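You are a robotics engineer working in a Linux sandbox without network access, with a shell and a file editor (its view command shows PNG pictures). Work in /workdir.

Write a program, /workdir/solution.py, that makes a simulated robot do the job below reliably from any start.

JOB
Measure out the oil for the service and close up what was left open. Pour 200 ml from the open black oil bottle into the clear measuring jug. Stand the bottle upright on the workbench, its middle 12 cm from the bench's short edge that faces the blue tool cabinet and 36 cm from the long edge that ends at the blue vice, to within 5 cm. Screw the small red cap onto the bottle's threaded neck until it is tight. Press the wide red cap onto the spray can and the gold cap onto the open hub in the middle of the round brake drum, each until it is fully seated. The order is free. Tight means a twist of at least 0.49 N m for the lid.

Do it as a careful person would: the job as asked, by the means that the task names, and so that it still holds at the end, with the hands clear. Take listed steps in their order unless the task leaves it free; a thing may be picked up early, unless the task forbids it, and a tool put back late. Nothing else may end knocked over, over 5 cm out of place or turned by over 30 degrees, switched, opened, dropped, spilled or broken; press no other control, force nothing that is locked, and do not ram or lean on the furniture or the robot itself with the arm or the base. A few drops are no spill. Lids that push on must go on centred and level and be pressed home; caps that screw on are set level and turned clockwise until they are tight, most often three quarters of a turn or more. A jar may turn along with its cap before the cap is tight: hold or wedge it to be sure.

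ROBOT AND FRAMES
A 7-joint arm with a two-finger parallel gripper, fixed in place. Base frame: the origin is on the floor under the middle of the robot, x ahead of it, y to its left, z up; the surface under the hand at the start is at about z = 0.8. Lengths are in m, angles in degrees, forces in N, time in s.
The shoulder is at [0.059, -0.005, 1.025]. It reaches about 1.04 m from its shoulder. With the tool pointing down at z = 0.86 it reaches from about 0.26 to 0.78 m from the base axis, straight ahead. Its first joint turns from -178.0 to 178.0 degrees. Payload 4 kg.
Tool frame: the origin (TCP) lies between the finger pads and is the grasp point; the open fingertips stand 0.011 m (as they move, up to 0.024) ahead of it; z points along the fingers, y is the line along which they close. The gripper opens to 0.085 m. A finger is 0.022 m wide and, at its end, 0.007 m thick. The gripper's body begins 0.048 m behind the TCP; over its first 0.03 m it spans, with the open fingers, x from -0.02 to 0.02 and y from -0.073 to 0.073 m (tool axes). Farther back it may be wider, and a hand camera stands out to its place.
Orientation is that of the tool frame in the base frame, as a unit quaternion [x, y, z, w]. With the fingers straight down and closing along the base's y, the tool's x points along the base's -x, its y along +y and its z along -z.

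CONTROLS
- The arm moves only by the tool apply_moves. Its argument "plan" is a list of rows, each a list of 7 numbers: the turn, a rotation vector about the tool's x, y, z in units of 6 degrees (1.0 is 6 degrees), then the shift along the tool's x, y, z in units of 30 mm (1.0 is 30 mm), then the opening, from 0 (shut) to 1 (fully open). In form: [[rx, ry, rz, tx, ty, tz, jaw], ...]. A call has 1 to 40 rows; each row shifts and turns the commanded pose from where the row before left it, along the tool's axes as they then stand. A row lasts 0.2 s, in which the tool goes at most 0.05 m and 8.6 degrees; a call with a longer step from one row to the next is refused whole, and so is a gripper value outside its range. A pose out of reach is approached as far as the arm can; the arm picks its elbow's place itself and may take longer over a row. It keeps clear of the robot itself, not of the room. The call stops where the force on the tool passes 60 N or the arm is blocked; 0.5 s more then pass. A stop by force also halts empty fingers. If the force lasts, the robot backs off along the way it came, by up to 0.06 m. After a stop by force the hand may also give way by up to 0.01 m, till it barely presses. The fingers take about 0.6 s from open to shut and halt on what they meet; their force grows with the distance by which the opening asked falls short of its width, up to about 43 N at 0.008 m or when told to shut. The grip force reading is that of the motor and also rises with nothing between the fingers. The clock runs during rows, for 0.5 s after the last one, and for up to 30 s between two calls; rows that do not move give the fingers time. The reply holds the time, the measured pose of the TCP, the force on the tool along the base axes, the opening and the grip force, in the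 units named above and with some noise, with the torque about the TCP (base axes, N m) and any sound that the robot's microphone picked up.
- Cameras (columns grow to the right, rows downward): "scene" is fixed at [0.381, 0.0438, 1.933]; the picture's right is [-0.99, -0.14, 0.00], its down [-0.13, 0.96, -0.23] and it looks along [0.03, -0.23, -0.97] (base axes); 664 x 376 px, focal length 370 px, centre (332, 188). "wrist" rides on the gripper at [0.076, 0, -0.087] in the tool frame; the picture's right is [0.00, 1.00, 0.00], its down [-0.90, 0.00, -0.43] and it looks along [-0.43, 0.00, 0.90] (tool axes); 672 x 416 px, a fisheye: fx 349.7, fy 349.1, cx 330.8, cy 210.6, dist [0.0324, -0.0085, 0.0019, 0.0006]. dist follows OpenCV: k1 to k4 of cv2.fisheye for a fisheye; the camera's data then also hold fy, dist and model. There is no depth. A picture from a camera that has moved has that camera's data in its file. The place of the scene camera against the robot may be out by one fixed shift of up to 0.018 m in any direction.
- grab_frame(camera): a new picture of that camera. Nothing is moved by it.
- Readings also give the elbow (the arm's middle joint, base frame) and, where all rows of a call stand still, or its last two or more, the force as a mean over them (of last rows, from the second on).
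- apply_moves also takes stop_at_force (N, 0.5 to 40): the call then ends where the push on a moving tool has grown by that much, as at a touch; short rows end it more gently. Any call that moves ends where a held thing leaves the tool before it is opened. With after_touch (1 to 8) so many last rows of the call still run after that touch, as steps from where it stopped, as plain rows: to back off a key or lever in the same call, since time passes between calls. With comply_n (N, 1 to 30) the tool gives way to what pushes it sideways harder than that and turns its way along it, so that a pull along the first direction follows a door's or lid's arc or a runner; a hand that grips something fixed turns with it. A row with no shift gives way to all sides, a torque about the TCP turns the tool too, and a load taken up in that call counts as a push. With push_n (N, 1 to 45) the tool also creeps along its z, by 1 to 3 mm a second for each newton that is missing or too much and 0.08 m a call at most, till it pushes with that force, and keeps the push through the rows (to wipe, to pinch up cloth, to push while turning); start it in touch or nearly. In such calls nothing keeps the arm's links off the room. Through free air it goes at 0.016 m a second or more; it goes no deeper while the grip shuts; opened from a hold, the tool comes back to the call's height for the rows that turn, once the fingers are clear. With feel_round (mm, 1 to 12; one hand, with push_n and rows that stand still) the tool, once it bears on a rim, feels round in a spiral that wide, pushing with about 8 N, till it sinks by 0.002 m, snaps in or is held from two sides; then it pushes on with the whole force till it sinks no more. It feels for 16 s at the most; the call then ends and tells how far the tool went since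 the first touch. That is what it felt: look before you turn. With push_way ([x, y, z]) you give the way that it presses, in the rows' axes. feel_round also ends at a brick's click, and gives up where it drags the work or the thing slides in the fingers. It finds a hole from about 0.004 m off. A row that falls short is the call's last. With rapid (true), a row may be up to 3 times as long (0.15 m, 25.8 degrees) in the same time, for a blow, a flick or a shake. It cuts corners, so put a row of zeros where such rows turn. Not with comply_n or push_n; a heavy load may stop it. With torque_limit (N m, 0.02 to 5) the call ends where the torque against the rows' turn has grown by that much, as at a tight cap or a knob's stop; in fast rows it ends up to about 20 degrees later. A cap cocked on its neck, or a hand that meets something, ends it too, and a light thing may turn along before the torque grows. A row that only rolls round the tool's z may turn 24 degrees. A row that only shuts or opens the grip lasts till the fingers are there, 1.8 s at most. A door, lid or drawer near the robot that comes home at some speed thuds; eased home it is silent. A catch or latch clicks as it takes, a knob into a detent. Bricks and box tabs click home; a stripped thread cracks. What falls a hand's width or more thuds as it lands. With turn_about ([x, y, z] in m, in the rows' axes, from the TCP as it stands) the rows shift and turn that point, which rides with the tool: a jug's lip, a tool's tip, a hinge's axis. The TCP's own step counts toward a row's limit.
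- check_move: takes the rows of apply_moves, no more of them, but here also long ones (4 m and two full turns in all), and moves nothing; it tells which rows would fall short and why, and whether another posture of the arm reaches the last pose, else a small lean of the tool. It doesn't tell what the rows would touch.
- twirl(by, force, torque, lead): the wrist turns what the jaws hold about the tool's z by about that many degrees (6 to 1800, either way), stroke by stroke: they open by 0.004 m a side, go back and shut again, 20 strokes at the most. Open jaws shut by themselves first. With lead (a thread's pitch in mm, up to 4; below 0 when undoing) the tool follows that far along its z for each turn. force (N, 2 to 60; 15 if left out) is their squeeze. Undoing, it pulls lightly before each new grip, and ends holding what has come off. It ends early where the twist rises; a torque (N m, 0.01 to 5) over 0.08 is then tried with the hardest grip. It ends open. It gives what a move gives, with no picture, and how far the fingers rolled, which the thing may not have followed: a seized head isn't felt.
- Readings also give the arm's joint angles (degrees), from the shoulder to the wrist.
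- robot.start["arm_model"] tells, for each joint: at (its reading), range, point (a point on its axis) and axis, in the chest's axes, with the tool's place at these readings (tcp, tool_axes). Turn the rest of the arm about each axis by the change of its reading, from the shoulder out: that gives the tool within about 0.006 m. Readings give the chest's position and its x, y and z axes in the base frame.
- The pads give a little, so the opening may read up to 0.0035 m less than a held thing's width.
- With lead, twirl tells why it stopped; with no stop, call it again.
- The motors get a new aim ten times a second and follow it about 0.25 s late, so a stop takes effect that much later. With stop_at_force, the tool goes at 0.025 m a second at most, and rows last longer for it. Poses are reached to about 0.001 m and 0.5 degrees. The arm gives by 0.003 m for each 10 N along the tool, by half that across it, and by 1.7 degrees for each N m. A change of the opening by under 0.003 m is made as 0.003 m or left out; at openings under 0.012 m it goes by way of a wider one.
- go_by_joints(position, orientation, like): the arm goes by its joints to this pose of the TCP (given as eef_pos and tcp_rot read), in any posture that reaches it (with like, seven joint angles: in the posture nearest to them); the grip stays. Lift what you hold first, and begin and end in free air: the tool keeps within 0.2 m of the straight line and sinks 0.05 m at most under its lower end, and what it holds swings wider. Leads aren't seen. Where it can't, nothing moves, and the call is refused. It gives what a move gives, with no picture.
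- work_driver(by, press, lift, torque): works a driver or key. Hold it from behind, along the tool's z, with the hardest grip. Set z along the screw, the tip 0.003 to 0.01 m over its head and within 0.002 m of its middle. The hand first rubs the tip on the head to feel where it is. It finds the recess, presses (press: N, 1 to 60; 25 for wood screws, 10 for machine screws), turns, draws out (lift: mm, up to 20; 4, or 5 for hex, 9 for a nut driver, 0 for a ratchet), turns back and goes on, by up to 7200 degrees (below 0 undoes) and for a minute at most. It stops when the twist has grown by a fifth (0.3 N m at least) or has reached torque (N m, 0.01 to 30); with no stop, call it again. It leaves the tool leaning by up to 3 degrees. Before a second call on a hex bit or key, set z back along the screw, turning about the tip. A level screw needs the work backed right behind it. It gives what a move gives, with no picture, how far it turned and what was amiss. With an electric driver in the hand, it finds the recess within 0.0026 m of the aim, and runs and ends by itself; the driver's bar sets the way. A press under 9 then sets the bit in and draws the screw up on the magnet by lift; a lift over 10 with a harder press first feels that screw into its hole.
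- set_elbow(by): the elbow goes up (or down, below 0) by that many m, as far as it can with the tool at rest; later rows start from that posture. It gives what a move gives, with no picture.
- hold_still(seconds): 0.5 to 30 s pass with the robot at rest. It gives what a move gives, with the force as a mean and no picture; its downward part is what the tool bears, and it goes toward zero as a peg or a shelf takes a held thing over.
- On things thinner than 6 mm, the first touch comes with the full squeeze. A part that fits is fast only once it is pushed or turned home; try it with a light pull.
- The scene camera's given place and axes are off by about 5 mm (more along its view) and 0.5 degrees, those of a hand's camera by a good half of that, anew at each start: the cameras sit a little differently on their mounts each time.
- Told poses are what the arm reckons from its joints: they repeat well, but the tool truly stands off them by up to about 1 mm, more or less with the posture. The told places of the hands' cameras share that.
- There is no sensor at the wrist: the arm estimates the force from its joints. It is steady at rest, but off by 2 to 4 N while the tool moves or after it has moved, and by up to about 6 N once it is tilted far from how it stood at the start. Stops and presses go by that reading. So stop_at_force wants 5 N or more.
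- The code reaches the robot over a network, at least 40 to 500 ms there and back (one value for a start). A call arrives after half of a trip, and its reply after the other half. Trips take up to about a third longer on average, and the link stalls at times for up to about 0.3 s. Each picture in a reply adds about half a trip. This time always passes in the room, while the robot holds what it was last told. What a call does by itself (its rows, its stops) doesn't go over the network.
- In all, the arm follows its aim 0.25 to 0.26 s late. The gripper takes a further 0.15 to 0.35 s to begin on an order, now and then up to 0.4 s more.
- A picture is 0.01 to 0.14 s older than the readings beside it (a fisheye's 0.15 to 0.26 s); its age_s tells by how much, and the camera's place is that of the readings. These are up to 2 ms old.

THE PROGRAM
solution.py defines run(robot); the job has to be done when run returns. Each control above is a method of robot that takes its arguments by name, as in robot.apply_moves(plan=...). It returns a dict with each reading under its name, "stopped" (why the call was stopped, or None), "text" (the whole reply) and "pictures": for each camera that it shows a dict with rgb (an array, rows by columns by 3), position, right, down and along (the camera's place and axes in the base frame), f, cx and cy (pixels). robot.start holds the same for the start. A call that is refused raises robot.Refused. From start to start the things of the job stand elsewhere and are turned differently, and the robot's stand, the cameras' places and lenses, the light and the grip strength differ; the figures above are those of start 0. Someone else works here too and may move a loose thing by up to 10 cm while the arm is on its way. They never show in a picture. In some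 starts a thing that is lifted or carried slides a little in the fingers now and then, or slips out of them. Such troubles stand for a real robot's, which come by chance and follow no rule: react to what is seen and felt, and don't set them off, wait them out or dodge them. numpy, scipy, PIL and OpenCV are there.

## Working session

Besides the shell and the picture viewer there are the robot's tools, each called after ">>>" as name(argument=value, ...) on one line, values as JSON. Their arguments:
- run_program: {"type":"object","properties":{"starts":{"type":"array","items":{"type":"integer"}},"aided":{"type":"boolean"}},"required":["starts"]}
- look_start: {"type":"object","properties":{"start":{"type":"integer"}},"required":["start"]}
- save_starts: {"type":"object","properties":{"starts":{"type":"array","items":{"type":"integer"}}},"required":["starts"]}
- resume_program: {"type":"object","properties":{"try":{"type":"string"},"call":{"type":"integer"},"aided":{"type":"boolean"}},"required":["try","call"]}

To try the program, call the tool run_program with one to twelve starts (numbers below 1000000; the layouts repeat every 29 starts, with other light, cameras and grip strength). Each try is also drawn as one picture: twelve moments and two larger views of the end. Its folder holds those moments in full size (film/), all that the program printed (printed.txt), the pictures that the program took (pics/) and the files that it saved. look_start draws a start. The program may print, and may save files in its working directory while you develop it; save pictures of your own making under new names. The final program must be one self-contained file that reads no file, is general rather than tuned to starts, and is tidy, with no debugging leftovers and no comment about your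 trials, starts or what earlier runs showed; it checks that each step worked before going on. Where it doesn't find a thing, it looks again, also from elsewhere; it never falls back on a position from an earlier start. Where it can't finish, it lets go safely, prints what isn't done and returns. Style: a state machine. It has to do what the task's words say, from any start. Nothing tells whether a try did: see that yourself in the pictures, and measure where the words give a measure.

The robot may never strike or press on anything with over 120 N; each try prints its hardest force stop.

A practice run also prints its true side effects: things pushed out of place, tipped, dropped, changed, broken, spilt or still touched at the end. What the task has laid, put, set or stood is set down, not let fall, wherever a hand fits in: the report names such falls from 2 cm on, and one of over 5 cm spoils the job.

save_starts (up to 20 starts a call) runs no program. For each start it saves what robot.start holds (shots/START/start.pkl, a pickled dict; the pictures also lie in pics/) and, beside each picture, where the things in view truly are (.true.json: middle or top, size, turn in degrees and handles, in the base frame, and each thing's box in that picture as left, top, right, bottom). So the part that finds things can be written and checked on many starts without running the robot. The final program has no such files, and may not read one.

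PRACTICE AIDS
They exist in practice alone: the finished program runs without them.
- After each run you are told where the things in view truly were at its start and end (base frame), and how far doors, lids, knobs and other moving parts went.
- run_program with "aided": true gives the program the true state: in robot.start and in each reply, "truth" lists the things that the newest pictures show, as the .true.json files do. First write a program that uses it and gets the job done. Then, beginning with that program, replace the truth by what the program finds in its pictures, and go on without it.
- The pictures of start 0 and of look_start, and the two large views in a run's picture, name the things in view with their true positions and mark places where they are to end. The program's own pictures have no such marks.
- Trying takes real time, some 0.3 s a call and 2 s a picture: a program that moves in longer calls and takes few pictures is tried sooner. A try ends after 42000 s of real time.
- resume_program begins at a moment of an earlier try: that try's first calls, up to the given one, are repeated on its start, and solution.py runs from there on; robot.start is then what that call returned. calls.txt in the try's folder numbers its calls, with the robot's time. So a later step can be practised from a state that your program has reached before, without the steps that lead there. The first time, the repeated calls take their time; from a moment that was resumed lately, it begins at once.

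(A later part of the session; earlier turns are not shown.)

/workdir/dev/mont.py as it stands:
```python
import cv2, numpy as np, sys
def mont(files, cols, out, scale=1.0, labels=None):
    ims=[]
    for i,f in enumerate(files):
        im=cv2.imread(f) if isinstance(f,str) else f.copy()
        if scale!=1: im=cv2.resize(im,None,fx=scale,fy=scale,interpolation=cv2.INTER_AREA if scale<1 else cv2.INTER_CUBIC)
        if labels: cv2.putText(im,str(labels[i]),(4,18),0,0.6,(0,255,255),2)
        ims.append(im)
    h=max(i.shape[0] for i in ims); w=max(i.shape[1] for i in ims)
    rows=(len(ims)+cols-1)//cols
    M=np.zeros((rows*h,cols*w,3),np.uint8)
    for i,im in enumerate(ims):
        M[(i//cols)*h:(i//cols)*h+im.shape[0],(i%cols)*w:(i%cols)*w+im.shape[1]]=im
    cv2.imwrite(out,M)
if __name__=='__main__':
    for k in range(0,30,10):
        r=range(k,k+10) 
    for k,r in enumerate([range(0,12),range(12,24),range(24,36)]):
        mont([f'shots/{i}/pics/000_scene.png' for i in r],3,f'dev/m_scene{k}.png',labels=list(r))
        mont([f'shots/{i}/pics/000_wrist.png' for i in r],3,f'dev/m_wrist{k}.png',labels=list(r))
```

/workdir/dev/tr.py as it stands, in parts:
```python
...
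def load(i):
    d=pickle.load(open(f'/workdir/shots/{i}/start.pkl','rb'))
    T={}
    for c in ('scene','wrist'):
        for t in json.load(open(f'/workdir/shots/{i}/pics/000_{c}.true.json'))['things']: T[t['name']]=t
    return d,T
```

```bash
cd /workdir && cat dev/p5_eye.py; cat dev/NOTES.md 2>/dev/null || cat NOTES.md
```

```text
# What takes up room around each thing's foot: (x, y of one end, x, y of the other, radius, height).
BULK = {
    "small cap": [(0, 0, 0, 0, 0.02, 0.022)],
    "wide cap": [(0, 0, 0, 0, 0.033, 0.046)],
    "gold cap": [(0, 0, 0, 0, 0.028, 0.03)],
    "drum": [(0, 0, 0, 0, 0.094, 0.049), (0, 0, 0, 0, 0.068, 0.068)],
    "can": [(0, 0, 0, 0, 0.033, 0.145), (0, 0, 0, 0, 0.015, 0.161)],
    "jug": [(0, 0, 0, 0, 0.06, 0.145), (-0.06, 0, 0.09, 0, 0.013, 0.145)],
    "bottle": [(-0.032, 0, 0.032, 0, 0.029, 0.175), (0, 0, 0, 0, 0.022, 0.223)],
    "vice": [(0, -0.02, 0, 0.02, 0.065, 0.015), (-0.04, -0.06, -0.04, 0.06, 0.025, 0.015),
             (0.04, -0.06, 0.04, 0.06, 0.025, 0.015), (-0.045, -0.02, -0.045, 0.02, 0.02, 0.07),
             (-0.02, 0, 0.09, 0, 0.042, 0.1), (0.057, -0.05, 0.057, 0.05, 0.035, 0.127),
             (0.13, -0.07, 0.13, 0.07, 0.015, 0.1)],
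}
LOOSE = ("drum", "bottle", "jug", "can", "wide cap", "gold cap", "small cap")
CLUTTER_HEIGHT = 0.08
# The camera's places for a survey: distance from the base axis, azimuth from the bench's middle, height, lean.
SURVEY = ((0.43, -22, 0.55, -18), (0.43, 22, 0.55, -18), (0.53, 24, 0.52, -3), (0.66, 15, 0.5, 4),
          (0.66, -15, 0.5, 4), (0.53, -24, 0.52, -3))


class Eye:
    """Takes pictures, and keeps track of where the things are and of what the hand holds."""

    def __init__(self, robot, arm, room):
        self.robot, self.arm, self.room = robot, arm, room
        self.lens = Lens(robot.start["pictures"]["wrist"])
        scene = robot.start["pictures"]["scene"]
        place, along = np.array(scene["position"]), np.array(scene["along"])
        self.middle = place + along * (BENCH_Z - place[2]) / along[2]
        self.mount, self.tint, self.corner = np.zeros(6), None, None
        self.things = {}
        self.held = {}

    def note(self, name, pose):
        self.things[name] = pose
        foot, rot = pose
        self.room.put(name, *[((foot + rot @ [x0, y0, 0])[:2], (foot + rot @ [x1, y1, 0])[:2], radius,
                               foot[2] - BENCH_Z + height) for x0, y0, x1, y1, radius, height in BULK[name]])

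    def forget(self, name):
        self.things.pop(name, None)
        self.room.things.pop(name, None)

    def snap(self):
        """A new view, taken at rest."""
        self.arm.wait()
        view = View(self.robot.grab_frame(camera="wrist")["pictures"]["wrist"], self.arm.width, self.mount)
        if self.tint is not None:
            view.balance(self.tint)
        return view

    def past_load(self, view):
        for name, pose in self.held.items():
            view.hide(SHAPES[name], chain(self.arm.pose, pose))
        return view

    def on_bench(self, xy, margin=0.0):
        inside = ((xy - self.corner[0][:2]) @ self.corner[1][:2, :2] < -margin).all(-1)
        return inside & (np.linalg.norm(xy, axis=-1) < 1.08)

    def vacant(self, xy, name):
        """Where on the bench a thing might stand, given the others."""
        room = Room()
        room.things = self.room.things
        points = np.concatenate([xy, np.full(xy.shape[:-1] + (1,), BENCH_Z + 0.012)], -1)
        return self.on_bench(xy) & (room.gap(points[..., None, :], 0, (name, "bench")) > 0.012)

    def survey(self, names, swing=0.0):
        """Looks over the whole bench from above and notes where these things are."""
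        if self.corner is None:
            self.room.put("unknown", (self.middle[:2], self.middle[:2], 2.0, 0.225))
        views = []
        for reach, aside, height, lean in SURVEY:
            choices = [(out, down, inward, roll) for out in (0, 0.06) for down in (0, 0.07) for inward in (0, 0.5)
                       for roll in (0, 25, -25)]
            poses = []
            for out, down, inward, roll in choices:
                azimuth = azimuth_of(self.middle) + swing + aside * (1 - inward)
                place = at((reach + out) * heading(azimuth), height - down)
                poses.append([camera_pose(place, azimuth + roll, lean - 90 * out)])
            self.arm.reach(poses, np.abs(choices) @ [8, 8, 2, 0.02])
            views.append(self.snap())
        if self.corner is None:
            views.append(View(self.robot.start["pictures"]["wrist"]))
            self.mount, self.tint = find_mount(views), bench_tint(views)
            for view in views:
                view.correct(self.mount)
                view.balance(self.tint)
        chart = Chart(views, 0.6 * heading(azimuth_of(self.middle)), 0.6)
        if self.corner is None:
            self.find_bench(chart)
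            self.room.things.pop("unknown")
        for name in names:
            self.forget(name)
        for name in names:
            pose, quality = locate(name, chart, lambda xy: self.vacant(xy, name))
            if quality > SHAPES[name].sure:
                self.note(name, self.with_handle(views, pose) if name == "jug" else pose)
        self.map_clutter(chart)

    def find_bench(self, chart):
        """Finds the vice, then the two edges that meet at it. The corner's x axis points out over the short edge."""
        vice, quality = locate("vice", chart, lambda xy: np.linalg.norm(xy, axis=-1) < 0.9)
        guess = vice[0] + vice[1] @ [0.065, 0.11, 0], vice[1]
        corner, sharp = best_fit(SHAPES["corner"], chart.views, [guess], level_spread(0.03, 3))
        if quality < SHAPES["vice"].sure or sharp < SHAPES["corner"].sure:
            raise Trouble("the bench's corner with the vice was not found")
        self.corner = corner
        self.note("vice", fit(SHAPES["vice"], chart.views, (vice[0], corner[1]), level_spread(0.004))[0])

    @staticmethod
    def with_handle(views, jug):
        poses = [(jug[0], turn(UP, yaw)) for yaw in range(0, 360, 30)]
        return best_fit(SHAPES["handle"], views, poses, level_spread(0, 16))[0]

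    def map_clutter(self, chart):
        """Whatever is neither bench nor flat blue cloth nor a known thing is taken as something to keep clear of."""
        for view in chart.views:
            for name, pose in self.things.items():
                view.hide(SHAPES[name], pose, 5)
        (bench, count), (cloth, _) = chart.layer("bench", 0.012), chart.layer("blue", 0.012)
        xy = chart.grid.points(0)[..., :2]
        odd = (bench + cloth < 0.25 * count) & self.on_bench(xy, 0.02)
        odd = cv2.morphologyEx(np.uint8(odd), cv2.MORPH_OPEN, np.ones((7, 7)))
        distance = (ndimage.distance_transform_edt(1 - odd) - ndimage.distance_transform_edt(odd)) * chart.grid.cell
        self.room.layers = [(chart.grid, distance, CLUTTER_HEIGHT)] if odd.any() else []

    def spot(self, name, view):
        """Finds a thing at or near its last known place in one view. Gives how far it has moved, or None."""
        shape, before = SHAPES[name], self.things[name]
        pose, quality = best_fit(shape, [view], [before], level_spread(0.006, 6 * (name == "bottle")))
        other, better = locate(name, Chart([view], before[0], 0.22),
                               lambda xy: self.vacant(xy, name) & (np.linalg.norm(xy - before[0][:2], axis=-1) < 0.15))
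        if better > quality + 0.05:
            pose, quality = (self.with_handle([view], other) if name == "jug" else other), better
        if quality < shape.sure:
            return None
        self.note(name, pose)
        return apart(pose[0], before[0])

    def sighting(self, target, rot, pixel, tcp_z):
        """The tool's pose with these axes and at this height from which a point shows at a pixel."""
        ray = rot @ CAMERA_AXES.T @ self.lens.ray(pixel)
        lens = rot @ CAMERA_AT
        return target + ray * (tcp_z + lens[2] - target[2]) / min(ray[2], -0.05) - lens, rot

    def blocked(self, pose, target, skip):
        """Whether something stands between the camera and a point."""
        sight = np.linspace(pose[0] + pose[1] @ CAMERA_AT, target, 12)[:-1]
        return bool(self.room.gap(sight, 0.02, skip) < 0)

    def face(self, name, distance, steep, aside=0.0):
        """Takes the empty hand to where it has a good view of a thing, and gives that view."""
        foot = self.things[name][0]
        target = foot + SHAPES[name].height / 2 * UP
        choices = [(swing, lift) for swing in range(-150, 181, 30) for lift in (0, 15, 30) if steep + lift <= 100]
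        poses, costs = [], []
        for swing, lift in choices:
            azimuth, lean = azimuth_of(foot) + swing, 90 - steep - lift
            poses.append([camera_pose(target - distance * leaning(azimuth, lean)[:, 2], azimuth, lean - 8)])
            costs.append(abs(swing - aside) / 90 + lift / 20 + 5 * self.blocked(poses[-1][0], target, (name,)))
        self.arm.reach(poses, costs, least=0.03, wanted=0.07)
        return self.snap()

    def look_at(self, name):
        """Goes and finds a thing anew, if need be from several sides."""
        for distance, aside in ((0.33, 0), (0.4, 50), (0.45, -50)):
            if self.spot(name, self.face(name, distance, 70, aside)) is not None:
                return self.things[name]
        self.forget(name)
        raise Trouble("the %s is not where it was" % name)


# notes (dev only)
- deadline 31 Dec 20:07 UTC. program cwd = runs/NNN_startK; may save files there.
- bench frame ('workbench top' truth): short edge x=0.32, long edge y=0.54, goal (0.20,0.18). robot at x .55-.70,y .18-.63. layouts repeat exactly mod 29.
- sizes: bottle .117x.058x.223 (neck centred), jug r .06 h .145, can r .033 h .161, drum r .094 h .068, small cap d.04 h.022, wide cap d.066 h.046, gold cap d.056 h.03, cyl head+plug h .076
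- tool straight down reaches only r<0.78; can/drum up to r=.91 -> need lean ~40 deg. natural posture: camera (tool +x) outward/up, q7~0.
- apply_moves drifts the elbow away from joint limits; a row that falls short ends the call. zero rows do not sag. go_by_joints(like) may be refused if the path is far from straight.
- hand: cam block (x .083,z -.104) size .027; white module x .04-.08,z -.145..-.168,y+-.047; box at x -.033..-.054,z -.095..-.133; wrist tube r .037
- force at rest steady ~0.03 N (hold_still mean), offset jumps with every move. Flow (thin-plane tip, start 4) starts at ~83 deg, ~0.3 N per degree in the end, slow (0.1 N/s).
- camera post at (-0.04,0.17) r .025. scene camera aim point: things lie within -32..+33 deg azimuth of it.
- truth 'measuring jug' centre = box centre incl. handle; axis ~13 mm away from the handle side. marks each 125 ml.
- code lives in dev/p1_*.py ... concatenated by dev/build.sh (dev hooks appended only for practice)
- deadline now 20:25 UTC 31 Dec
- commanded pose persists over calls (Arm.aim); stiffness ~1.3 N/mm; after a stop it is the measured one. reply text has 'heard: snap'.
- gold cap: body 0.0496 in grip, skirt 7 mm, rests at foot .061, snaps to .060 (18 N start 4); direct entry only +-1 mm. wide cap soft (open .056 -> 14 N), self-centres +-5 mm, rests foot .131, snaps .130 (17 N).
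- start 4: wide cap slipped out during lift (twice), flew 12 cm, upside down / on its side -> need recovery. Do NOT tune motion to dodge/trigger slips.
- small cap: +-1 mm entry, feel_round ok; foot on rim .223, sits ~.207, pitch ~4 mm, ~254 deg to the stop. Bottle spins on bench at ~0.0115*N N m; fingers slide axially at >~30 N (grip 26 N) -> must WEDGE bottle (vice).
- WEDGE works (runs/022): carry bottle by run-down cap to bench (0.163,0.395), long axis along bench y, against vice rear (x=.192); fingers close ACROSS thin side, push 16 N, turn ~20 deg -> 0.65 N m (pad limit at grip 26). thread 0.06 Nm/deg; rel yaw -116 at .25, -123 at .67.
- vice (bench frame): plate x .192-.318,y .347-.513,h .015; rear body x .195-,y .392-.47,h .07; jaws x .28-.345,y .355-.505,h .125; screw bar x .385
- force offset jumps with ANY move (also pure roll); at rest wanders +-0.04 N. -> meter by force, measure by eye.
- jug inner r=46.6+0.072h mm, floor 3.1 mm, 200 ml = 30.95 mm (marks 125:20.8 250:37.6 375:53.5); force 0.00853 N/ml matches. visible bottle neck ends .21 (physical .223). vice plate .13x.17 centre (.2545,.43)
```

```bash
cd /workdir/dev && cat lib.py x_truth.py sv.py t8.py; ls ../runs
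```

```text
import glob,pickle,json,sys,time
def loadlib(g,extra=()):
    src=''.join(open(f).read() for f in sorted(glob.glob('/workdir/dev/p[0-9]_*.py'))+list(extra))
    open('/tmp/lib_all.py','w').write(src)
    exec(compile(src,'/tmp/lib_all.py','exec'),g)
class Still:
    class Refused(Exception): pass
    def __init__(s,i): s.start=pickle.load(open(f'/workdir/shots/{i}/start.pkl','rb'))
import numpy as np
from scipy.spatial.transform import Rotation as _R
class Dry(Still):
    """kinematics-only stand-in"""
    def __init__(s,i,K):
        super().__init__(i); s.kin=K(s.start); s.q=np.radians(s.start['joint angles']); s.w=0.085; s.t=0; s.log=[]; s.sync()
    def sync(s):
        p,R=s.kin.forward(s.q)[:2]; s.p,s.R=p[0],R[0]
    def rep(s,stopped=None):
        s.log.append(s.q.copy())
        return {'time':s.t,'eef_pos':s.p.tolist(),'tcp_rot':_R.from_matrix(s.R).as_quat().tolist(),'joint angles':np.degrees(s.q).tolist(),'gripper_width':s.w,'grasp_force':0,'stopped':stopped,'text':'','force':[0,0,0],'mean force':[0,0,0],'torque':[0,0,0],'pictures':{}}
    def go_by_joints(s,position,orientation,like): s.q=np.radians(like); s.sync(); s.t+=3; return s.rep()
    def hold_still(s,seconds): s.t+=seconds; return s.rep()
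    def grab_frame(s,camera): r=s.rep(); r['pictures']=s.start['pictures']; return r
    def _go(s,plan):
        q,p,R=s.q,s.p,s.R
        for r in plan:
            p=p+R@np.array(r[3:6])*0.03; R=R@_R.from_rotvec(np.array(r[:3])*6,degrees=True).as_matrix()
            q2,ok=s.kin.inverse(p,R,q,10)
            if not ok[0]: return q,False
            q=q2[0]
        return q,True
    def check_move(s,plan): return {'text':'every row is in reach' if s._go(plan)[1] else 'would fall short'}
    def apply_moves(s,plan,**k):
        s.q,ok=s._go(plan); s.sync(); s.w=plan[-1][6]*0.085; s.t+=0.2*len(plan)+0.5; return s.rep()

import json, os, pickle, time
def layout(i=None):
    if i is None: i=int(os.getcwd().split('start')[-1].split('_')[0].split('/')[0])
    L=json.load(open('/workdir/dev/layouts.json'))[str(i%29)]
    if 'bench' in L: o=np.array(L['bench']['top'][:2]); yaw=L['bench']['yaw']
    else:
        yaw=L['small']['yaw']; o=np.array(L['small']['centre'][:2])-(turn(UP,yaw)@[0.12,0.32,0])[:2]
    B=lambda x,y:o+(turn(UP,yaw)@[x,y,0])[:2]
    T={k:np.array(L[n]['centre'][:2]) if n in L else B(*c) for k,n,c in (('small','small',(.12,.32)),('gold','grease cap',(.02,.44)),('wide','wide',(-.18,.17)),('head','head',(.06,.21)),('can','can',0),('drum','drum',0),('bottle','bottle',0),('jugbox','jug',0))}
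    T.update(goal=B(.2,.18),vice=B(.31,.43),corner=B(.32,.54),yaw=yaw,bottle_yaw=L['bottle']['yaw'],drum_yaw=L['drum']['yaw'],jug_yaw=L['jug']['yaw'],B=B)
    T['jug']=T['jugbox']-0.013*heading(T['jug_yaw'])[:2]
    return T
def true_room(T):
    room=Room(); u=heading(T['bottle_yaw'])[:2]*0.03
    room.put('bottle',(T['bottle']-u,T['bottle']+u,0.03,0.223))
    for n,r,h in (('jug',0.09,0.145),('can',0.033,0.161),('drum',0.094,0.068),('head',0.07,0.076),('vice',0.12,0.15),('small',0.02,0.022),('gold',0.028,0.03),('wide',0.033,0.046)):
        room.put(n,(T[n],T[n],r,h))
    return room
def snap(robot,arm,tag,show=()):
    arm.wait(0.5); r=robot.grab_frame(camera='wrist')
    pickle.dump({'tag':tag,'pic':r['pictures']['wrist'],'p':arm.p,'R':arm.rot,'truth':r.get('truth'),'w':arm.width},open(tag+'.pkl','wb'))
    for t in r.get('truth') or []:
        if any(s in t['name'] for s in show): print('   ',tag,t['name'],t.get('centre'),t.get('size'),'yaw',t.get('yaw'),'tilt',t.get('tilt'),t.get('foot_top_z'))
    return r
def tell(arm,tag):
    r=arm.reply; extra=[l for l in r['text'].split('\n') if l.split(':')[0].strip() not in ('time','eef_pos','tcp_rot','force','torque','gripper_width','grasp_force','joint angles','elbow','chest position','chest axes','mean force')]
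    print(tag,'t%.1f'%r['time'],r['eef_pos'],'F',r.get('mean force',r['force']),'T',r['torque'],'w',r['gripper_width'],r['grasp_force'],r['stopped'],' | '.join(extra)[:400])
from lib import *
from mont import mont
import os
loadlib(globals(),['x_truth.py'])
def survey(run):
    i=int(run.split('start')[1]); D=pickle.load(open(f'/workdir/runs/{run}/data.pkl','rb'))
    vs=[View(d['pic']) for d in D]
    m=find_mount(vs); return i,vs,m
def bgr(a): return np.ascontiguousarray(np.clip(a,0,255).astype(np.uint8)[...,::-1])
RUNS=['008_start0']+['010_start%d'%k for k in (1,2,6,8,15,17,21,23)]+['024_start%d'%k for k in (119,123,127,132,134,141,142,144)]
_old=survey
def survey(run):
    f=f'/tmp/mount_{run}.npy'; i=int(run.split('start')[1]); D=pickle.load(open(f'/workdir/runs/{run}/data.pkl','rb'))
    vs=[View(d['pic']) for d in D]
    if not os.path.exists(f): np.save(f,find_mount(vs))
    m=np.load(f); [v.correct(m) for v in vs]; t=bench_tint(vs); [v.balance(t) for v in vs]
    return i,vs,m
def over(v,shape,pose,size=330,k=None,c=None):
    pts,nm,ct,sn=shape.outline(v,pose); pts=pts[sn]; uv=v.pixel(pts@pose[1].T+pose[0])
    if c is None:
        al=v.pixel(np.concatenate(shape.parts+shape.rims)@pose[1].T+pose[0]); c=(al.min(0)+al.max(0))/2; k=size/(np.ptp(al,axis=0).max()*1.25)
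    A=np.array([[k,0,size/2-k*c[0]],[0,k,size/2-k*c[1]]])
    im=cv2.warpAffine(bgr(v.rgb),A,(size,size),flags=cv2.INTER_CUBIC)
    for u in uv: cv2.circle(im,tuple(np.int32(np.round((A@[*u,1])*16))),14,(0,255,0),-1,cv2.LINE_AA,4)
    return im
def close(run,names,mount=None):
    D=[pickle.load(open(f'/workdir/runs/{run}/{n}.pkl','rb')) for n in names]
    return [View(d['pic'],d.get('w',0.085),np.zeros(6) if mount is None else mount) for d in D]
exec(open('sv.py').read())
K={'small cap':'small','wide cap':'wide','gold cap':'gold','drum':'drum','can':'can','jug':'jug','bottle':'bottle','vice':'vice'}
ims=[]
for run in RUNS[int(sys.argv[1])::2]:
    i,vs,m=survey(run); T=layout(i); T['vice']=T['B'](.255,.43); t=time.time(); T['jug']=T['jugbox']-0.0108*heading(T['jug_yaw'])[:2]
    c=np.mean([v.place for v in vs],0); ch=Chart(vs,unit(c[:2])*0.6,0.6); print(run[9:].ljust(3),end=' ')
    Rb=turn(UP,T['yaw'])[:2,:2]
    on=lambda xy:(((xy-T['corner'])@Rb)<0).all(-1)&(np.linalg.norm(xy,axis=-1)<1.05)
    for n,k in K.items():
        cs=locate(n,vs,ch,on if n!='vice' else lambda xy:np.linalg.norm(xy,axis=-1)<0.9); e=[np.linalg.norm(c[0][0][:2]-T[k]) for c in cs]; j=int(np.argmin(e))
        o=max((c for x,c in enumerate(cs) if e[x]>0.03),key=lambda c:c[1]+c[2],default=(0,0,0))
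        print('%s%s %.1f %.2f %.2f/%.2f %.2f|'%(k[:3],'!!' if e[j]>0.01 else '',e[j]*1000,cs[j][1],cs[j][2],o[1],o[2]),end=' ')
    p,R=cs[j][0]; dv=(p[:2]-T['corner'])@Rb*1000; 
    pose,q=fit(SHAPES['corner'],vs,(p+R@[0.065,0.11,0],R),np.array([.03,.03,0,0,0,3])); pose,q=fit(SHAPES['corner'],vs,pose,np.array([.005,.005,0,0,0,1]))
    print('\n     vice',dv.round(1),round((azimuth_of(R[:,0])-T['yaw']+180)%360-180,1),'corner',((pose[0][:2]-T['corner'])@Rb*1000).round(1),round((azimuth_of(pose[1][:,0])-T['yaw']+180)%360-180,1),round(q,2),'%.1fs'%(time.time()-t))
    ims.append(over(vs[0],SHAPES['vice'],(p,R)))
mont(ims,5,'v%s.png'%sys.argv[1])
002_start1
004_start4
005_start4
006_start4
007_start4
008_start0
008_start8
009_start8
010_start1
010_start11
010_start15
010_start17
010_start2
010_start21
010_start23
010_start26
010_start6
010_start8
011_start4
012_start4
013_start4
014_start4
015_start4
016_start33
017_start33
018_start33
019_start33
020_start33
021_start33
022_start33
023_start33
024_start119
024_start123
024_start127
024_start132
024_start134
024_start141
024_start142
024_start144
```

```bash
cd /workdir/dev && cat dry.py dryall.py; head -c 6000 exp13.py; echo ------; wc -l exp*.py
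```

```text
from lib import *
import os
loadlib(globals(),['x_truth.py',sys.argv[1]])
i=int(sys.argv[2]); _l=layout; layout=lambda k=None:_l(i)
os.chdir('/tmp'); run(Dry(i,Kinematics))
from lib import *
import os
loadlib(globals(),['x_truth.py',sys.argv[1]])
_l=layout; os.chdir('/tmp')
for i in (map(int,sys.argv[2:]) if sys.argv[2:] else range(29)):
    layout=lambda k=None:_l(i); T=layout(); print(i,[round(azimuth_of(T[n])) for n in ('bottle','jug','drum','vice')],end=' '); t=time.time()
    try: run(Dry(i,Kinematics))
    except Trouble as e: print('TROUBLE',e)
def run(robot):
    T=layout(); room=true_room(T); arm=Arm(robot,room)
    R=leaning(20,70)@turn(UP,-80); p=np.array([0.62,0.2,1.12])
    arm.reach([[(p,R)]])
    def show(tag):
        f=[arm.wait(0.5) for k in range(2)]; print(tag,f[0],f[1],arm.reply['torque'],arm.reply['joint angles'])
    show('start')
    for d in (-1,-1,-2,-2,-3,5,-5):
        arm.move(p,arm.aim[1]@turn(UP,d)); show('roll %d'%d)
    R=arm.aim[1]
    for k in range(4):
        arm.move(p+0.04*UP,R); arm.move(p,R); show('again')
    print([arm.wait(1.0)[2] for k in range(12)])
    print([round(robot.apply_moves(plan=[[0,0,0,0,0,0,1]]*3)['mean force'][2],2) for k in range(6)])
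------
   17 exp1.py
   16 exp10.py
    8 exp11.py
   24 exp12.py
   14 exp13.py
   32 exp2.py
   56 exp3.py
   44 exp4.py
   16 exp5.py
   20 exp6.py
   23 exp7.py
   26 exp8.py
   25 exp9.py
  321 total
```

```bash
cd /workdir/dev && cat exp3.py exp4.py exp5.py exp6.py exp9.py exp10.py exp11.py exp12.py
```

```text
def rot(axis,deg): return Rot.from_rotvec(unit(axis)*np.radians(deg)).as_matrix()
def lean(az,pitch):
    a,e=np.radians(az),np.radians(pitch)
    return frame([np.cos(a)*np.cos(e),np.sin(a)*np.cos(e),-np.sin(e)],[np.cos(a)*np.sin(e),np.sin(a)*np.sin(e),np.cos(e)])
def run(robot):
    a=A(robot); K=Kin(robot.start)
    def go(p,R,tag='',q=None):
        p=np.array(p,float); q=K.solve(p,R) if q is None else q; print(tag,'plan',None if q is None else np.round(q,1))
        if q is None: return False
        try: a.joints(p,R,q)
        except robot.Refused as e: print('refused',e); return False
        a.show('  at'); return True
    def bt(r):
        for t in r.get('truth') or []:
            if 'bottle' in t['name'] or 'jug' in t['name']: print('   ',{k:v for k,v in t.items() if k not in('size','box')})
    B=np.array([.354,.281,0.8]); J=np.array([.357,.444,0.8]); az=-7
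    u=np.array([np.cos(np.radians(az)),np.sin(np.radians(az)),0]); Z=np.array([0,0,1.])
    go([0.5,0.0,1.25],lean(0,60),'a')
    go([0.45,0.3,1.25],lean(30,50),'b')
    R=lean(az,20); g=B-0.03*u+0.11*Z; pre=g-0.06*R[:,2]
    go(pre+[0.1,0.1,0.28],lean(15,40),'c')
    go(pre+[0,0,0.2],R,'d')
    a.move(pre,R); a.show('pre'); a.hold(0.5); a.snap('pre')
    a.move(g,R,step=0.02); a.show('g'); a.hold(1); a.show('still')
    a.grip(0); a.hold(1); a.show('shut'); bt(a.snap('shut'))
    a.move(g+0.02*Z,R,step=0.01); a.hold(1); a.show('lift'); bt(a.snap('lift'))
    for k in range(3):
        a.last=robot.apply_moves(plan=[[0,0,0,0,0,0,0]]*3); a.show('zero'); 
    print(a.last['text'])
    a.move(g+0.2*Z,R,step=0.02); a.hold(1); a.show('up'); bt(a.snap('up'))
    def pose(psi,th,side):
        # bottle frame: u forward, v left, w up; tips toward -side*v
        Rb=rot(Z,psi)@rot([1,0,0],side*th)
        way=rot(Z,psi)@np.array([0,-side,0.])
        lipb=np.array([0,-side*0.016,0.223])
        h=np.interp(th,[0,30,50,70,100],[0.25,0.19,0.125,0.07,0.05])
        back=np.interp(th,[0,30,50,100],[0.12,0.05,0.015,0.015])
        lip=J+Z*(0.145+h*(1 if th>0 else 1))-way*back
        return lip+Rb@(np.array([-0.03,0,0.11])-lipb),Rb@lean(0,20)
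    psi=25; side=-1
    a.move(*pose(psi,0,side),step=0.02,turn=4); a.show('over'); bt(a.snap('over')); a.snap('over_s','scene')
    a.follow([pose(psi,t,side) for t in range(2,42,2)]); a.show('40')
    for th in range(43,86,3):
        a.follow([pose(psi,t,side) for t in (th-2,th-1,th)])
        out=[]
        for k in range(3):
            a.hold(1); out.append(a.last['force'])
        print(th,a.last['time'],out,a.last['mean force'],a.last['torque'],a.last['joint angles'],[l for l in a.last['text'].split('\n') if 'sound' in l or 'hear' in l])
        bt(a.snap(f's{th}','scene'))
    a.snap('tilted')
    a.follow([pose(psi,t,side) for t in range(82,-1,-2)]); a.show('back'); bt(a.snap('back'))
    a.move(g+0.2*Z,R,step=0.02,turn=4); a.move(g+0.01*Z,R,step=0.02); a.hold(1); a.show('low'); bt(a.snap('low'))
    a.move(g-0.01*Z,R,step=0.002,stop_at_force=6); a.show('down'); a.grip(1); a.move(pre,R); bt(a.snap('done'))
    a.move(pre+[0,0,0.2],R); a.move(pre+[0,0.17,0.2],R)
    a.move(*look_pose(J+[0,0,0.05],0.24,-5,28)); a.hold(0.5); a.snap('jug1')
    a.move(a.p+[0,0,0.2]); a.move(*look_pose(J+[0,0,0.05],0.24,80,50)); a.hold(0.5); a.snap('jug2')
def rot(axis,deg): return Rot.from_rotvec(unit(axis)*np.radians(deg)).as_matrix()
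def lean(az,pitch):
    a,e=np.radians(az),np.radians(pitch)
    return frame([np.cos(a)*np.cos(e),np.sin(a)*np.cos(e),-np.sin(e)],[np.cos(a)*np.sin(e),np.sin(a)*np.sin(e),np.cos(e)])
def run(robot):
    a=A(robot); K=Kin(pickle.load(open('/workdir/shots/4/start.pkl','rb')))
    def go(p,R,tag='',q=None):
        p=np.array(p,float); q=K.solve(p,R) if q is None else q; print(tag,'plan',None if q is None else np.round(q,1))
        if q is None: return False
        try: a.joints(p,R,q)
        except robot.Refused as e: print('refused',e); return False
        a.show('  at'); return True
    def bt(r):
        for t in r.get('truth') or []:
            if 'bottle' in t['name'] or 'jug' in t['name']: print('   ',{k:v for k,v in t.items() if k not in('size','box')})
    B=np.array([.354,.281,0.8]); J=np.array([.357,.444,0.8]); az=-7
    u=np.array([np.cos(np.radians(az)),np.sin(np.radians(az)),0]); Z=np.array([0,0,1.])
    def pose(psi,th,side):
        # bottle frame: u forward, v left, w up; tips toward -side*v
        Rb=rot(Z,psi)@rot([1,0,0],side*th)
        way=rot(Z,psi)@np.array([0,-side,0.])
        lipb=np.array([0,-side*0.016,0.223])
        h=np.interp(th,[0,30,50,70,100],[0.25,0.19,0.125,0.07,0.05])
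        back=np.interp(th,[0,30,50,100],[0.12,0.05,0.015,0.015])
        lip=J+Z*(0.145+h*(1 if th>0 else 1))-way*back
        return lip+Rb@(np.array([-0.03,0,0.11])-lipb),Rb@lean(0,20)
    R=lean(az,20); g=B-0.03*u+0.11*Z; pre=g-0.06*R[:,2]
    psi=25; side=-1; a.jaw=0; a.show('begin'); print(list(robot.start))
    for th,n in ((85,24),(88,20),(91,16)):
        a.follow([pose(psi,th,side)]); out=[(a.last['time'],a.last['force'][2])]
        for k in range(n):
            a.hold(0.5 if k<8 else 1.5); out.append((a.last['time'],a.last['mean force'][2],a.last['torque'][0]))
            if 'sound' in a.last['text'] : print(a.last['text'])
        print(th,out); a.snap(f's{th}','scene')
    a.follow([pose(psi,t,side) for t in range(85,-1,-3)]); a.show('back'); bt(a.snap('back'))
    a.move(g+0.2*Z,R,step=0.02,turn=4); a.move(g+0.01*Z,R,step=0.02); 
    a.move(g-0.01*Z,R,step=0.002,stop_at_force=6); a.show('down'); a.grip(1); a.move(pre,R); bt(a.snap('done'))
    a.move(pre+[0,0,0.2],R); a.move(pre+[0,0.17,0.2],R)
    a.move(*look_pose(J+[0,0,0.05],0.24,-5,28)); a.hold(0.5); a.snap('jug1'); a.show('j1')
    a.move(*look_pose(J+[0,0,0.07],0.22,-35,28)); a.hold(0.5); a.snap('jug2'); a.show('j2')
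    a.move(a.p+[0,0,0.25]); 
    go([0.35,0.45,1.2],lean(50,50))
    for i,(d,azi,el) in enumerate(((0.25,60,75),(0.2,70,62),(0.25,20,65),(0.3,60,95))):
        go(*look_pose(J+[0,0,0.09],d,azi,el)); a.hold(0.5); a.snap(f'top{i}')
def run(robot):
    T=layout(); room=true_room(T); arm=Arm(robot,room)
    for cap,seat,hold,top,d in (('gold','drum',0.022,0.068,0.051),('wide','can',0.028,0.13,0.066)):
        lean=35
        R=leaning(azimuth_of(T[cap]),lean); g=at(T[cap],hold)
        arm.reach([[(g+0.12*UP,R),(g,R)]],skip=(cap,),least=0.0); snap(robot,arm,cap+'_pre')
        arm.glide(g,R,0.02); arm.grip(0); arm.wait(0.5); tell(arm,'gripped')
        arm.glide(g+0.1*UP); snap(robot,arm,cap+'_held',('lid','grease')); room.things.pop(cap)
        R=leaning(azimuth_of(T[seat]),lean); g=at(T[seat],hold+top)
        arm.reach([[(g+0.1*UP,R),(g+0.02*UP,R)]],skip=(seat,),least=0.0); snap(robot,arm,cap+'_over',('lid','grease'))
        arm.glide(g+0.012*UP,R,0.02); arm.wait(0.5); tell(arm,'near')
        for k in range(16):
            arm.move(g+(0.012-0.002*(k+1))*UP,R); f=arm.wait(0.5); tell(arm,'  foot %.4f'%(arm.p[2]-hold-0.8))
            if abs(f[2])>45: break
        snap(robot,arm,cap+'_pressed',('lid','grease','can','drum'))
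        arm.grip(1); arm.glide(arm.p+0.08*UP); snap(robot,arm,cap+'_free',('lid','grease','can','drum'))
def run(robot):
    T=layout(4); room=true_room(T); arm=Arm(robot,room); room.things.pop('gold')
    d=T['drum']; az=azimuth_of(d)
    arm.move(arm.p+0.05*UP)
    def side(name,h,tag,az,dist=0.17,lean=65):
        c=at(T[name],h); 
        arm.reach([[camera_pose(c-dist*np.sin(np.radians(lean))*heading(a)+dist*np.cos(np.radians(lean))*UP,a,lean)] for a in az],least=0.004); snap(robot,arm,tag,('grease',))
    try: side('drum',0.075,'gold_side',[az+k for k in (0,-20,20,-40,-60,-80)],0.17,70)
    except Trouble as e: print(e)
    R=leaning(az,35); tip=np.array([-0.011,0,0.0247]); g=at(d,0.092)-R@tip
    arm.grip(0)
    arm.reach([[(g+0.06*UP,R),(g,R)]],skip=('drum',),least=0.0)
    arm.glide(g+0.004*UP); arm.wait(0.5); tell(arm,'near')
    for k in range(22):
        arm.move(g+(0.003-0.001*k)*UP); t=arm.reply['text']; f=arm.wait(0.5); print('cmd %.4f top %.4f'%(0.095-0.001*k,(arm.p+arm.rot@tip)[2]-0.8),f,[l for l in t.split('\n') if 'sound' in l or 'click' in l or 'hear' in l])
        if f[2]>48: break
    snap(robot,arm,'gold_pressed',('grease',))
    arm.glide(g+0.06*UP); arm.grip(1)
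    try: side('drum',0.075,'gold_side2',[az+k for k in (0,-20,20,-40,-60,-80)],0.17,70)
    except Trouble as e: print(e)
def run(robot):
    T=layout(); room=true_room(T); arm=Arm(robot,room)
    cap,seat,top='small','bottle',0.21
    hold=0.026
    Rs=[leaning(a,0) for a in range(0,360,30)]; g=at(T[cap],hold)
    R=Rs[arm.reach([[(g+0.12*UP,R),(g,R)] for R in Rs],skip=(cap,),least=0.0)]; arm.glide(g,R,0.02)
    arm.grip(0); arm.wait(0.5); print(arm.width,arm.reply['grasp_force'])
    snap(robot,arm,'small_grip')
    arm.glide(g+0.1*UP); snap(robot,arm,cap+'_held'); room.things.pop(cap)
    R=leaning(azimuth_of(T[seat])+150,0); g=at(T[seat],top+hold)
    arm.reach([[(g+0.07*UP,R),(g+0.02*UP,R)]],skip=(seat,),least=0.0); snap(robot,arm,cap+'_over'); print(arm.reply['joint angles'])
    up=0.018
    for off in ((0,0),(0,1.5),(0,3),(0,-1.5),(0,-3),(2,0),(-2,0)):
        o=np.array([off[0]/1e3,off[1]/1e3,0])
        arm.glide(g+o+up*UP,R,0.02); arm.move(g+o-0.003*UP,R,0.003); t=arm.reply['text']; f=arm.wait(0.5)
        print(off,np.round(1e3*(arm.p-g),1),f,'heard' in t)
        arm.move(g+o+up*UP,R,0.02)
    arm.glide(g+up*UP,R,0.02); arm.move(g+0.004*UP,R,0.003)
    arm.stand(5,push_n=10,feel_round=4); tell(arm,'feel'); print(np.round(1e3*(arm.p-g),1))
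    snap(robot,arm,cap+'_set',('lid','bottle'))
    for k in range(10):
        arm.reply=robot.apply_moves(plan=[[0,0,1,0,0,0,0]]*5,push_n=20,torque_limit=0.65); s=arm.reply['stopped']; t=arm.reply['text']; tq=arm.reply['torque'][2]
        arm.wait(0.5); print(k,np.round(1e3*(arm.p-g),1),round(azimuth_of(arm.rot[:,0])),'Fz',arm.reply['mean force'][2],'Tz',tq,arm.reply['torque'][2],s,[l for l in t.split('\n') if 'heard' in l])
        if s: break
    snap(robot,arm,cap+'_tight',('lid','bottle'))
def run(robot):
    T=layout(33); room=true_room(T); arm=Arm(robot,room)
    def tr():
        r=robot.grab_frame(camera='scene'); r2=robot.grab_frame(camera='wrist'); o={}
        for t in r['truth']+r2['truth']:
            if 'bottle' in t['name'] or (t['name']=='lid' and t['size'][0]<0.05): o[t['name'][:3]]=(t['centre'],t['yaw'],t['tilt'])
        return o
    arm.grip(0.06); arm.aim=arm.pose; o=tr(); print(o)
    arm.move(arm.p+0.05*UP); R=arm.rot
    arm.reply=robot.apply_moves(plan=[[0,0,-3,0,0,0,arm.jaw]]*12); arm.aim=arm.pose
    c=np.array(o['lid'][0]); R=leaning(azimuth_of(arm.rot[:,0]),0)
    arm.move(c+0.06*UP,R); arm.move(c+0.015*UP,R,0.01); arm.grip(0); arm.wait(0.5); tell(arm,'grip'); print(tr())
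    arm.stand(10,push_n=45); arm.wait(0.5); tell(arm,'push')
    for k in range(12):
        arm.reply=robot.apply_moves(plan=[[0,0,0.4,0,0,0,0]]*3,push_n=45); s=arm.reply['stopped']; t=arm.reply['text']; tq=arm.reply['torque'][2]
        arm.wait(0.5); print(k,arm.reply['eef_pos'],round(azimuth_of(arm.rot[:,0]),1),'F',arm.reply['mean force'],'Tz',tq,arm.reply['torque'][2],s,[l for l in t.split('\n') if 'heard' in l],list(tr().values()))
def run(robot):
    T=layout(); room=true_room(T); arm=Arm(robot,room); B=T['B']; y=T['yaw']
    room.put('vice',(B(.2,.43),B(.4,.43),0.07,0.13))
    for tag,tgt,azs,dist,lean in (('v_top',B(.27,.40),range(0,360,30),0.36,0),('v_side',B(.25,.40),[y+90+k for k in (0,-10,10,20,-20)],0.30,45),('v_back',B(.24,.43),[y+k for k in (0,10,20,30,40,50)],0.30,40),('v_top2',B(.24,.36),range(0,360,30),0.24,0),('v_far',B(.25,.44),[y-90+k for k in (0,-10,10,20,-20,30,-30)],0.3,45)):
        c=at(tgt,0.03)
        try:
            arm.reach([[camera_pose(c-dist*np.sin(np.radians(lean))*heading(a)+dist*np.cos(np.radians(lean))*UP,a,lean)] for a in azs],least=0.01); snap(robot,arm,tag)
        except Trouble as e: print(tag,e)
def run(robot):
    T=layout(33); room=true_room(T); arm=Arm(robot,room); B=T['B']; Rb=turn(UP,T['yaw']); o0=at(B(0,0),0)
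    def tr():
        r=robot.grab_frame(camera='wrist'); o={}
        for t in r['truth']:
            if 'bottle' in t['name'] or (t['name']=='lid' and t['size'][0]<0.05): o[t['name'][:3]]=(t['centre'],t['yaw'],t['tilt'])
        return o
    def brief(o): return [(np.round(Rb.T@(v[0]-o0),3).tolist(),v[1],v[2]) for k,v in sorted(o.items())]
    arm.grip(0.06); arm.aim=arm.pose; o=tr(); print(o)
    arm.move(arm.p+0.05*UP)
    arm.reply=robot.apply_moves(plan=[[0,0,-3,0,0,0,arm.jaw]]*10); arm.aim=arm.pose
    c=np.array(o['lid'][0]); by=o['mot'][1]; R=leaning(by,0)
    arm.move(c+0.06*UP,R); arm.move(c+0.014*UP,R,0.01); arm.grip(0); arm.wait(0.5); print(arm.reply['joint angles'])
    h=0.23; dy=(T['yaw']+90-by+90)%180-90; R=turn(UP,dy)@R
    arm.glide(c+0.03*UP,step=0.01)
    for xy in ((0.2,0.2),(0.14,0.35),(0.145,0.395)): arm.glide(at(B(*xy),h+0.016),R,0.02)
    arm.move(at(B(0.155,0.395),h+0.002),R,0.004); print('near',brief(tr()),arm.reply['joint angles'])
    for x in (0.164,):
        arm.move(at(B(x,0.395),h+0.002),R,0.002); print(x,np.round(Rb.T@(arm.p-o0),4),Rb.T@arm.wait(0.5),brief(tr()))
    arm.move(at(B(0.163,0.395),h-0.009),R,0.002); print('pushed',Rb.T@arm.wait(0.5),arm.reply['torque'])
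    for k in range(12):
        arm.reply=robot.apply_moves(plan=[[0,0,0.25,0,0,0,0]]*2); s=arm.reply['stopped']; t=arm.reply['text']; tq=arm.reply['torque'][2]
        f=arm.wait(0.5); print(k,np.round(Rb.T@(arm.p-o0),3),round(azimuth_of(arm.rot[:,0])),'F',np.round(Rb.T@f),'T',arm.reply['torque'],s or '',[l for l in t.split('\n') if 'heard' in l] or '',brief(tr()))
    arm.grip(0.06); arm.wait(0.5); print(arm.reply['torque'],brief(tr()))
```

```bash
cd /workdir/dev && cat exp2.py exp8.py; cat mont.py; python3 -c "
import json
print(json.dumps(json.load(open('../shots/4/pics/000_scene.true.json')))[:3000])"; ls ../shots/4 ../shots/4/pics
```

```text
def run(robot):
    a=A(robot); K=Kin(robot.start)
    def go(p,R,tag=''):
        p=np.array(p,float); q=K.solve(p,R); print(tag,'plan',None if q is None else np.round(q,1))
        if q is None: return False
        try: a.joints(p,R,q)
        except robot.Refused as e: print('refused',e); return False
        fp=K.fk(np.radians(a.last['joint angles']))[0][0]
        a.hold(0.5); a.show('  at'); print('  err',np.round(a.p-p,4),'fk',np.round(fp-a.p,4)); return True
    c=robot.start['pictures']['scene']; P=c['position']+c['along']*0.5
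    go([0.45,0.1,1.3],frame([1,0,0],[0,0,1]),'mid')
    go(P+[0.12,0,0],frame([1,0,0],[0,1,0]),'show side'); a.snap('hand_side','scene')
    go(P+[0.12,0,0],frame([1,0,0],[0,0,1]),'show top'); a.snap('hand_top','scene')
    a.grip(0.0); a.snap('hand_shut','scene'); a.snap('shut'); a.grip(1)
    O=np.array([0.55,0.33]); 
    W=lambda x,y,z: np.array([O[0]-x,O[1]-y,z])
    B=np.array([.354,.281,0.93]); J=np.array([.357,.444,0.87]); C=np.array([.715,.306,0.92]); D=np.array([.718,-.076,0.86]); G=np.array([.53,-.11,.815]); L=np.array([.43,.01,.811])
    go([0.40,0.0,1.2],frame([1,1,-1],[0,0,1]),'via')
    if go(*look_pose(B+[0,0,0.02],0.27,83,27),'bottle wide'): a.snap('bottle_wide')
    go([0.40,0.1,1.2],frame([1,1,-1],[0,0,1]),'via')
    if go(*look_pose(C+[0,0,0.02],0.17,45,35),'can'): a.snap('can_side')
    if go(*look_pose(C+[0,0,0.03],0.15,30,70),'can'): a.snap('can_obl')
    go([0.55,0.0,1.15],frame([1,0,-1],[0,0,1]),'via')
    if go(*look_pose(D,0.17,-10,70),'drum'): a.snap('drum_obl')
    if go(*look_pose(D,0.2,-10,38),'drum'): a.snap('drum_side')
    go([0.45,0.0,1.15],frame([1,0,-1],[0,0,1]),'via')
    if go(*look_pose(G,0.17,-30,60),'gold'): a.snap('gold_obl')
    go([0.35,0.1,1.25],frame([1,0,-1],[0,0,1]),'via')
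    go([0.3,0.45,1.2],frame([1,0,-0.3],[0,0,1]),'via')
    go([0.2,0.45,1.15],frame([1,0,-0.3],[0,0,1]),'via')
    if go(*look_pose(J,0.24,-5,28),'jug'): a.snap('jug_side')
    if go(*look_pose(B+[0,0,0.02],0.24,-7,27),'bottle narrow'): a.snap('bottle_narrow')
def run(robot):
    T=layout(); room=true_room(T); arm=Arm(robot,room)
    cap,seat,top='wide','can',0.125
    lean=30; hold=0.027
    R=leaning(azimuth_of(T[cap]),lean); g=at(T[cap],hold)
    arm.reach([[(g+0.12*UP,R),(g,R)]],skip=(cap,),least=0.0); arm.glide(g,R,0.02)
    for w in (0.060,0.056):
        arm.grip(w); arm.wait(0.5); print(w,arm.width,arm.reply['grasp_force'])
    snap(robot,arm,'wide_grip',('lid',))
    arm.glide(g+0.1*UP); snap(robot,arm,cap+'_held',('lid',)); room.things.pop(cap)
    R=leaning(azimuth_of(T[seat]),lean); g=at(T[seat],top+hold)
    arm.reach([[(g+0.07*UP,R),(g+0.02*UP,R)]],skip=(seat,),least=0.0); snap(robot,arm,cap+'_over',('lid',))
    up=0.02
    for off in ((0,0),(0,1.5),(0,3),(0,5),(-3,0)):
        o=turn(UP,azimuth_of(T[seat]))@[off[0]/1e3,off[1]/1e3,0]
        arm.glide(g+o+up*UP,R,0.02); arm.move(g+o-0.005*UP,R,0.003); t=arm.reply['text']; f=arm.wait(0.5)
        print(off,np.round(1e3*turn(UP,-azimuth_of(T[seat]))@(arm.p-g),1),f,'snap' in t)
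        snap(robot,arm,'w',('can',))
        arm.move(g+o+up*UP,R,0.02)
    arm.glide(g+up*UP,R,0.02); arm.move(g-0.001*UP,R,0.003)
    snap(robot,arm,cap+'_set',('lid','can'))
    for n in (10,20,30,40):
        arm.stand(8,push_n=n,push_way=(R.T@-UP).tolist()); tell(arm,'push'); print(np.round(1e3*(arm.p-g),1))
        if 'snap' in arm.reply['text']: break
    snap(robot,arm,cap+'_pressed',('lid','can'))
    arm.grip(1); arm.aim=arm.pose; arm.move(arm.p+0.1*UP); snap(robot,arm,cap+'_free',('lid','can'))
import cv2, numpy as np, sys
def mont(files, cols, out, scale=1.0, labels=None):
    ims=[]
    for i,f in enumerate(files):
        im=cv2.imread(f) if isinstance(f,str) else f.copy()
        if scale!=1: im=cv2.resize(im,None,fx=scale,fy=scale,interpolation=cv2.INTER_AREA if scale<1 else cv2.INTER_CUBIC)
        if labels: cv2.putText(im,str(labels[i]),(4,18),0,0.6,(0,255,255),2)
        ims.append(im)
    h=max(i.shape[0] for i in ims); w=max(i.shape[1] for i in ims)
    rows=(len(ims)+cols-1)//cols
    M=np.zeros((rows*h,cols*w,3),np.uint8)
    for i,im in enumerate(ims):
        M[(i//cols)*h:(i//cols)*h+im.shape[0],(i%cols)*w:(i%cols)*w+im.shape[1]]=im
    cv2.imwrite(out,M)
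if __name__=='__main__':
    for k in range(0,30,10):
        r=range(k,k+10) 
    for k,r in enumerate([range(0,12),range(12,24),range(24,36)]):
        mont([f'shots/{i}/pics/000_scene.png' for i in r],3,f'dev/m_scene{k}.png',labels=list(r))
        mont([f'shots/{i}/pics/000_wrist.png' for i in r],3,f'dev/m_wrist{k}.png',labels=list(r))
{"time_s": 0.0, "things": [{"name": "motor oil bottle", "centre": [0.354, 0.281, 0.911], "size": [0.117, 0.058, 0.223], "yaw": 173.0, "tilt": 0, "foot_top_z": [0.8, 1.023], "box": [261, 241, 300, 301]}, {"name": "measuring jug", "centre": [0.357, 0.444, 0.872], "size": [0.173, 0.12, 0.145], "yaw": 167.0, "tilt": 0, "foot_top_z": [0.8, 0.945], "handles": [[0.278, 0.461, 0.88]], "box": [170, 223, 238, 306]}, {"name": "workbench top", "top": [0.55, 0.33, 0.8], "size": [0.58, 0.52], "yaw": 180.0}, {"name": "penetrating oil can", "centre": [0.715, 0.306, 0.881], "size": [0.066, 0.066, 0.162], "yaw": 126.0, "tilt": 0, "foot_top_z": [0.8, 0.961], "box": [265, 82, 300, 126]}, {"name": "brake drum", "centre": [0.718, -0.076, 0.834], "size": [0.188, 0.188, 0.068], "yaw": 61.0, "tilt": 0, "foot_top_z": [0.8, 0.868], "box": [408, 78, 492, 160]}, {"name": "vice jaw", "centre": [0.24, -0.1, 0.87], "moves": "slides", "axis": [-1.0, 0.0, 0.0], "now": -0.0, "shut_open": [0.0, 0.08]}, {"name": "lid", "centre": [0.43, 0.01, 0.811], "size": [0.04, 0.04, 0.022], "yaw": 180.0, "tilt": 0, "foot_top_z": [0.8, 0.822], "box": [398, 233, 416, 250]}, {"name": "spark plug", "centre": [0.49, 0.12, 0.843], "size": [0.02, 0.02, 0.066], "yaw": -166.0, "tilt": 0, "foot_top_z": [0.81, 0.876], "box": [356, 207, 364, 216]}, {"name": "grease cap", "centre": [0.53, -0.11, 0.815], "size": [0.056, 0.056, 0.03], "yaw": 180.0, "tilt": 0, "foot_top_z": [0.8, 0.83], "box": [449,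 188, 474, 213]}, {"name": "vice screw bar", "centre": [0.165, -0.1, 0.846], "handles": [[0.163, -0.1, 0.846]], "moves": "turns", "axis": [-1.0, 0.0, 0.0], "pivot": [0.181, -0.1, 0.846], "now": -0.0, "shut_open": [0.0, 200.0]}, {"name": "mower cylinder head", "centre": [0.49, 0.12, 0.818], "size": [0.114, 0.104, 0.035], "yaw": -166.0, "tilt": 0, "foot_top_z": [0.8, 0.835], "box": [334, 184, 387, 240]}, {"name": "wheel nut", "centre": [0.67, -0.09, 0.856], "size": [0.03, 0.03, 0.012], "yaw": 61.0, "tilt": 0, "foot_top_z": [0.85, 0.862], "box": [452, 129, 466, 143]}, {"name": "wheel nut", "centre": [0.704, -0.028, 0.856], "size": [0.03, 0.03, 0.012], "yaw": 61.0, "tilt": 0, "foot_top_z": [0.85, 0.862], "box": [425, 113, 439, 126]}]}
../shots/4:
pics
start.pkl

../shots/4/pics:
000_scene.json
000_scene.png
000_scene.true.json
000_wrist.json
000_wrist.png
000_wrist.true.json
```

View /workdir/start0/pics/000_scene.png

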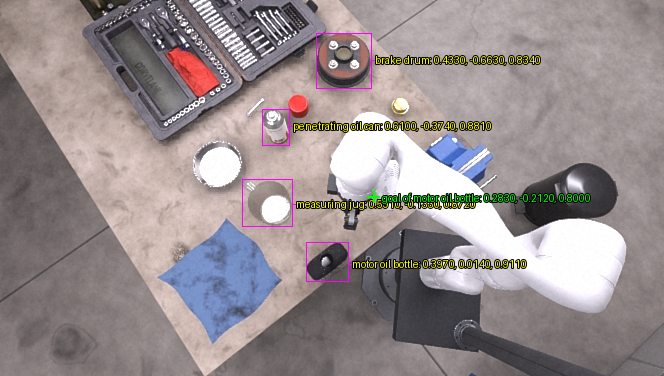

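```bash
cd /workdir/dev && cat x_survey.py; python3 - <<'E'
import pickle
D=pickle.load(open('/workdir/runs/024_start119/data.pkl','rb')); print(len(D),list(D[0]))
E
ls ../runs/024_start119 ../runs/024_start119/pics; head -c 1500 ../runs/024_start119/calls.txt
```

```text
def run(robot):
    room=Room(); arm=Arm(robot,room); out=[]; picks=[]
    sc=robot.start['pictures']['scene']; aim=sc['position']+sc['along']*(BENCH_Z-sc['position'][2])/sc['along'][2]
    a0=azimuth_of(aim)
    room.put('all',(aim[:2],aim[:2],2.0,0.225))
    for r,da,h,lean in ((0.43,-22,0.55,-18),(0.43,22,0.55,-18),(0.53,24,0.52,-3),(0.66,15,0.5,4),(0.66,-15,0.5,4),(0.53,-24,0.52,-3)):
        alt=[(dr,dh,dd,roll) for dr in (0,0.06) for dh in (0,-0.07) for dd in (0,0.5) for roll in (0,25,-25)]
        poses=[camera_pose(at((r+dr)*heading(a0+da*(1-dd)),h+dh),a0+da*(1-dd)+roll,lean-dr*90) for dr,dh,dd,roll in alt]
        i=arm.reach([[p] for p in poses],costs=[8*dr-8*dh+2*dd+abs(roll)/50 for dr,dh,dd,roll in alt]); picks.append(int(i))
        arm.wait(0.5); out.append({'pic':robot.grab_frame(camera='wrist')['pictures']['wrist'],'p':arm.p,'R':arm.rot})
    out.append({'pic':robot.start['pictures']['wrist']})
    pickle.dump(out,open('data.pkl','wb'))
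    print(round(a0),picks)
7 ['pic', 'p', 'R']
../runs/024_start119:
calls.txt
data.pkl
film
film.png
pics
printed.txt
solution.py

../runs/024_start119/pics:
000_scene.json
000_scene.png
000_wrist.json
000_wrist.png
004_wrist.json
004_wrist.png
008_wrist.json
008_wrist.png
011_wrist.json
011_wrist.png
015_wrist.json
015_wrist.png
019_wrist.json
019_wrist.png
022_wrist.json
022_wrist.png
1 8.1 s go_by_joints
2 9.3 s hold_still
3 9.4 s grab_frame
4 12.5 s go_by_joints
5 13.6 s hold_still
6 13.8 s grab_frame
7 16.2 s go_by_joints
8 17.4 s hold_still
9 17.6 s grab_frame
10 19.4 s go_by_joints
11 20.6 s hold_still
12 20.8 s grab_frame
13 23.5 s go_by_joints
14 24.7 s hold_still
15 24.8 s grab_frame
16 27.3 s go_by_joints
17 28.4 s hold_still
18 28.6 s grab_frame
```

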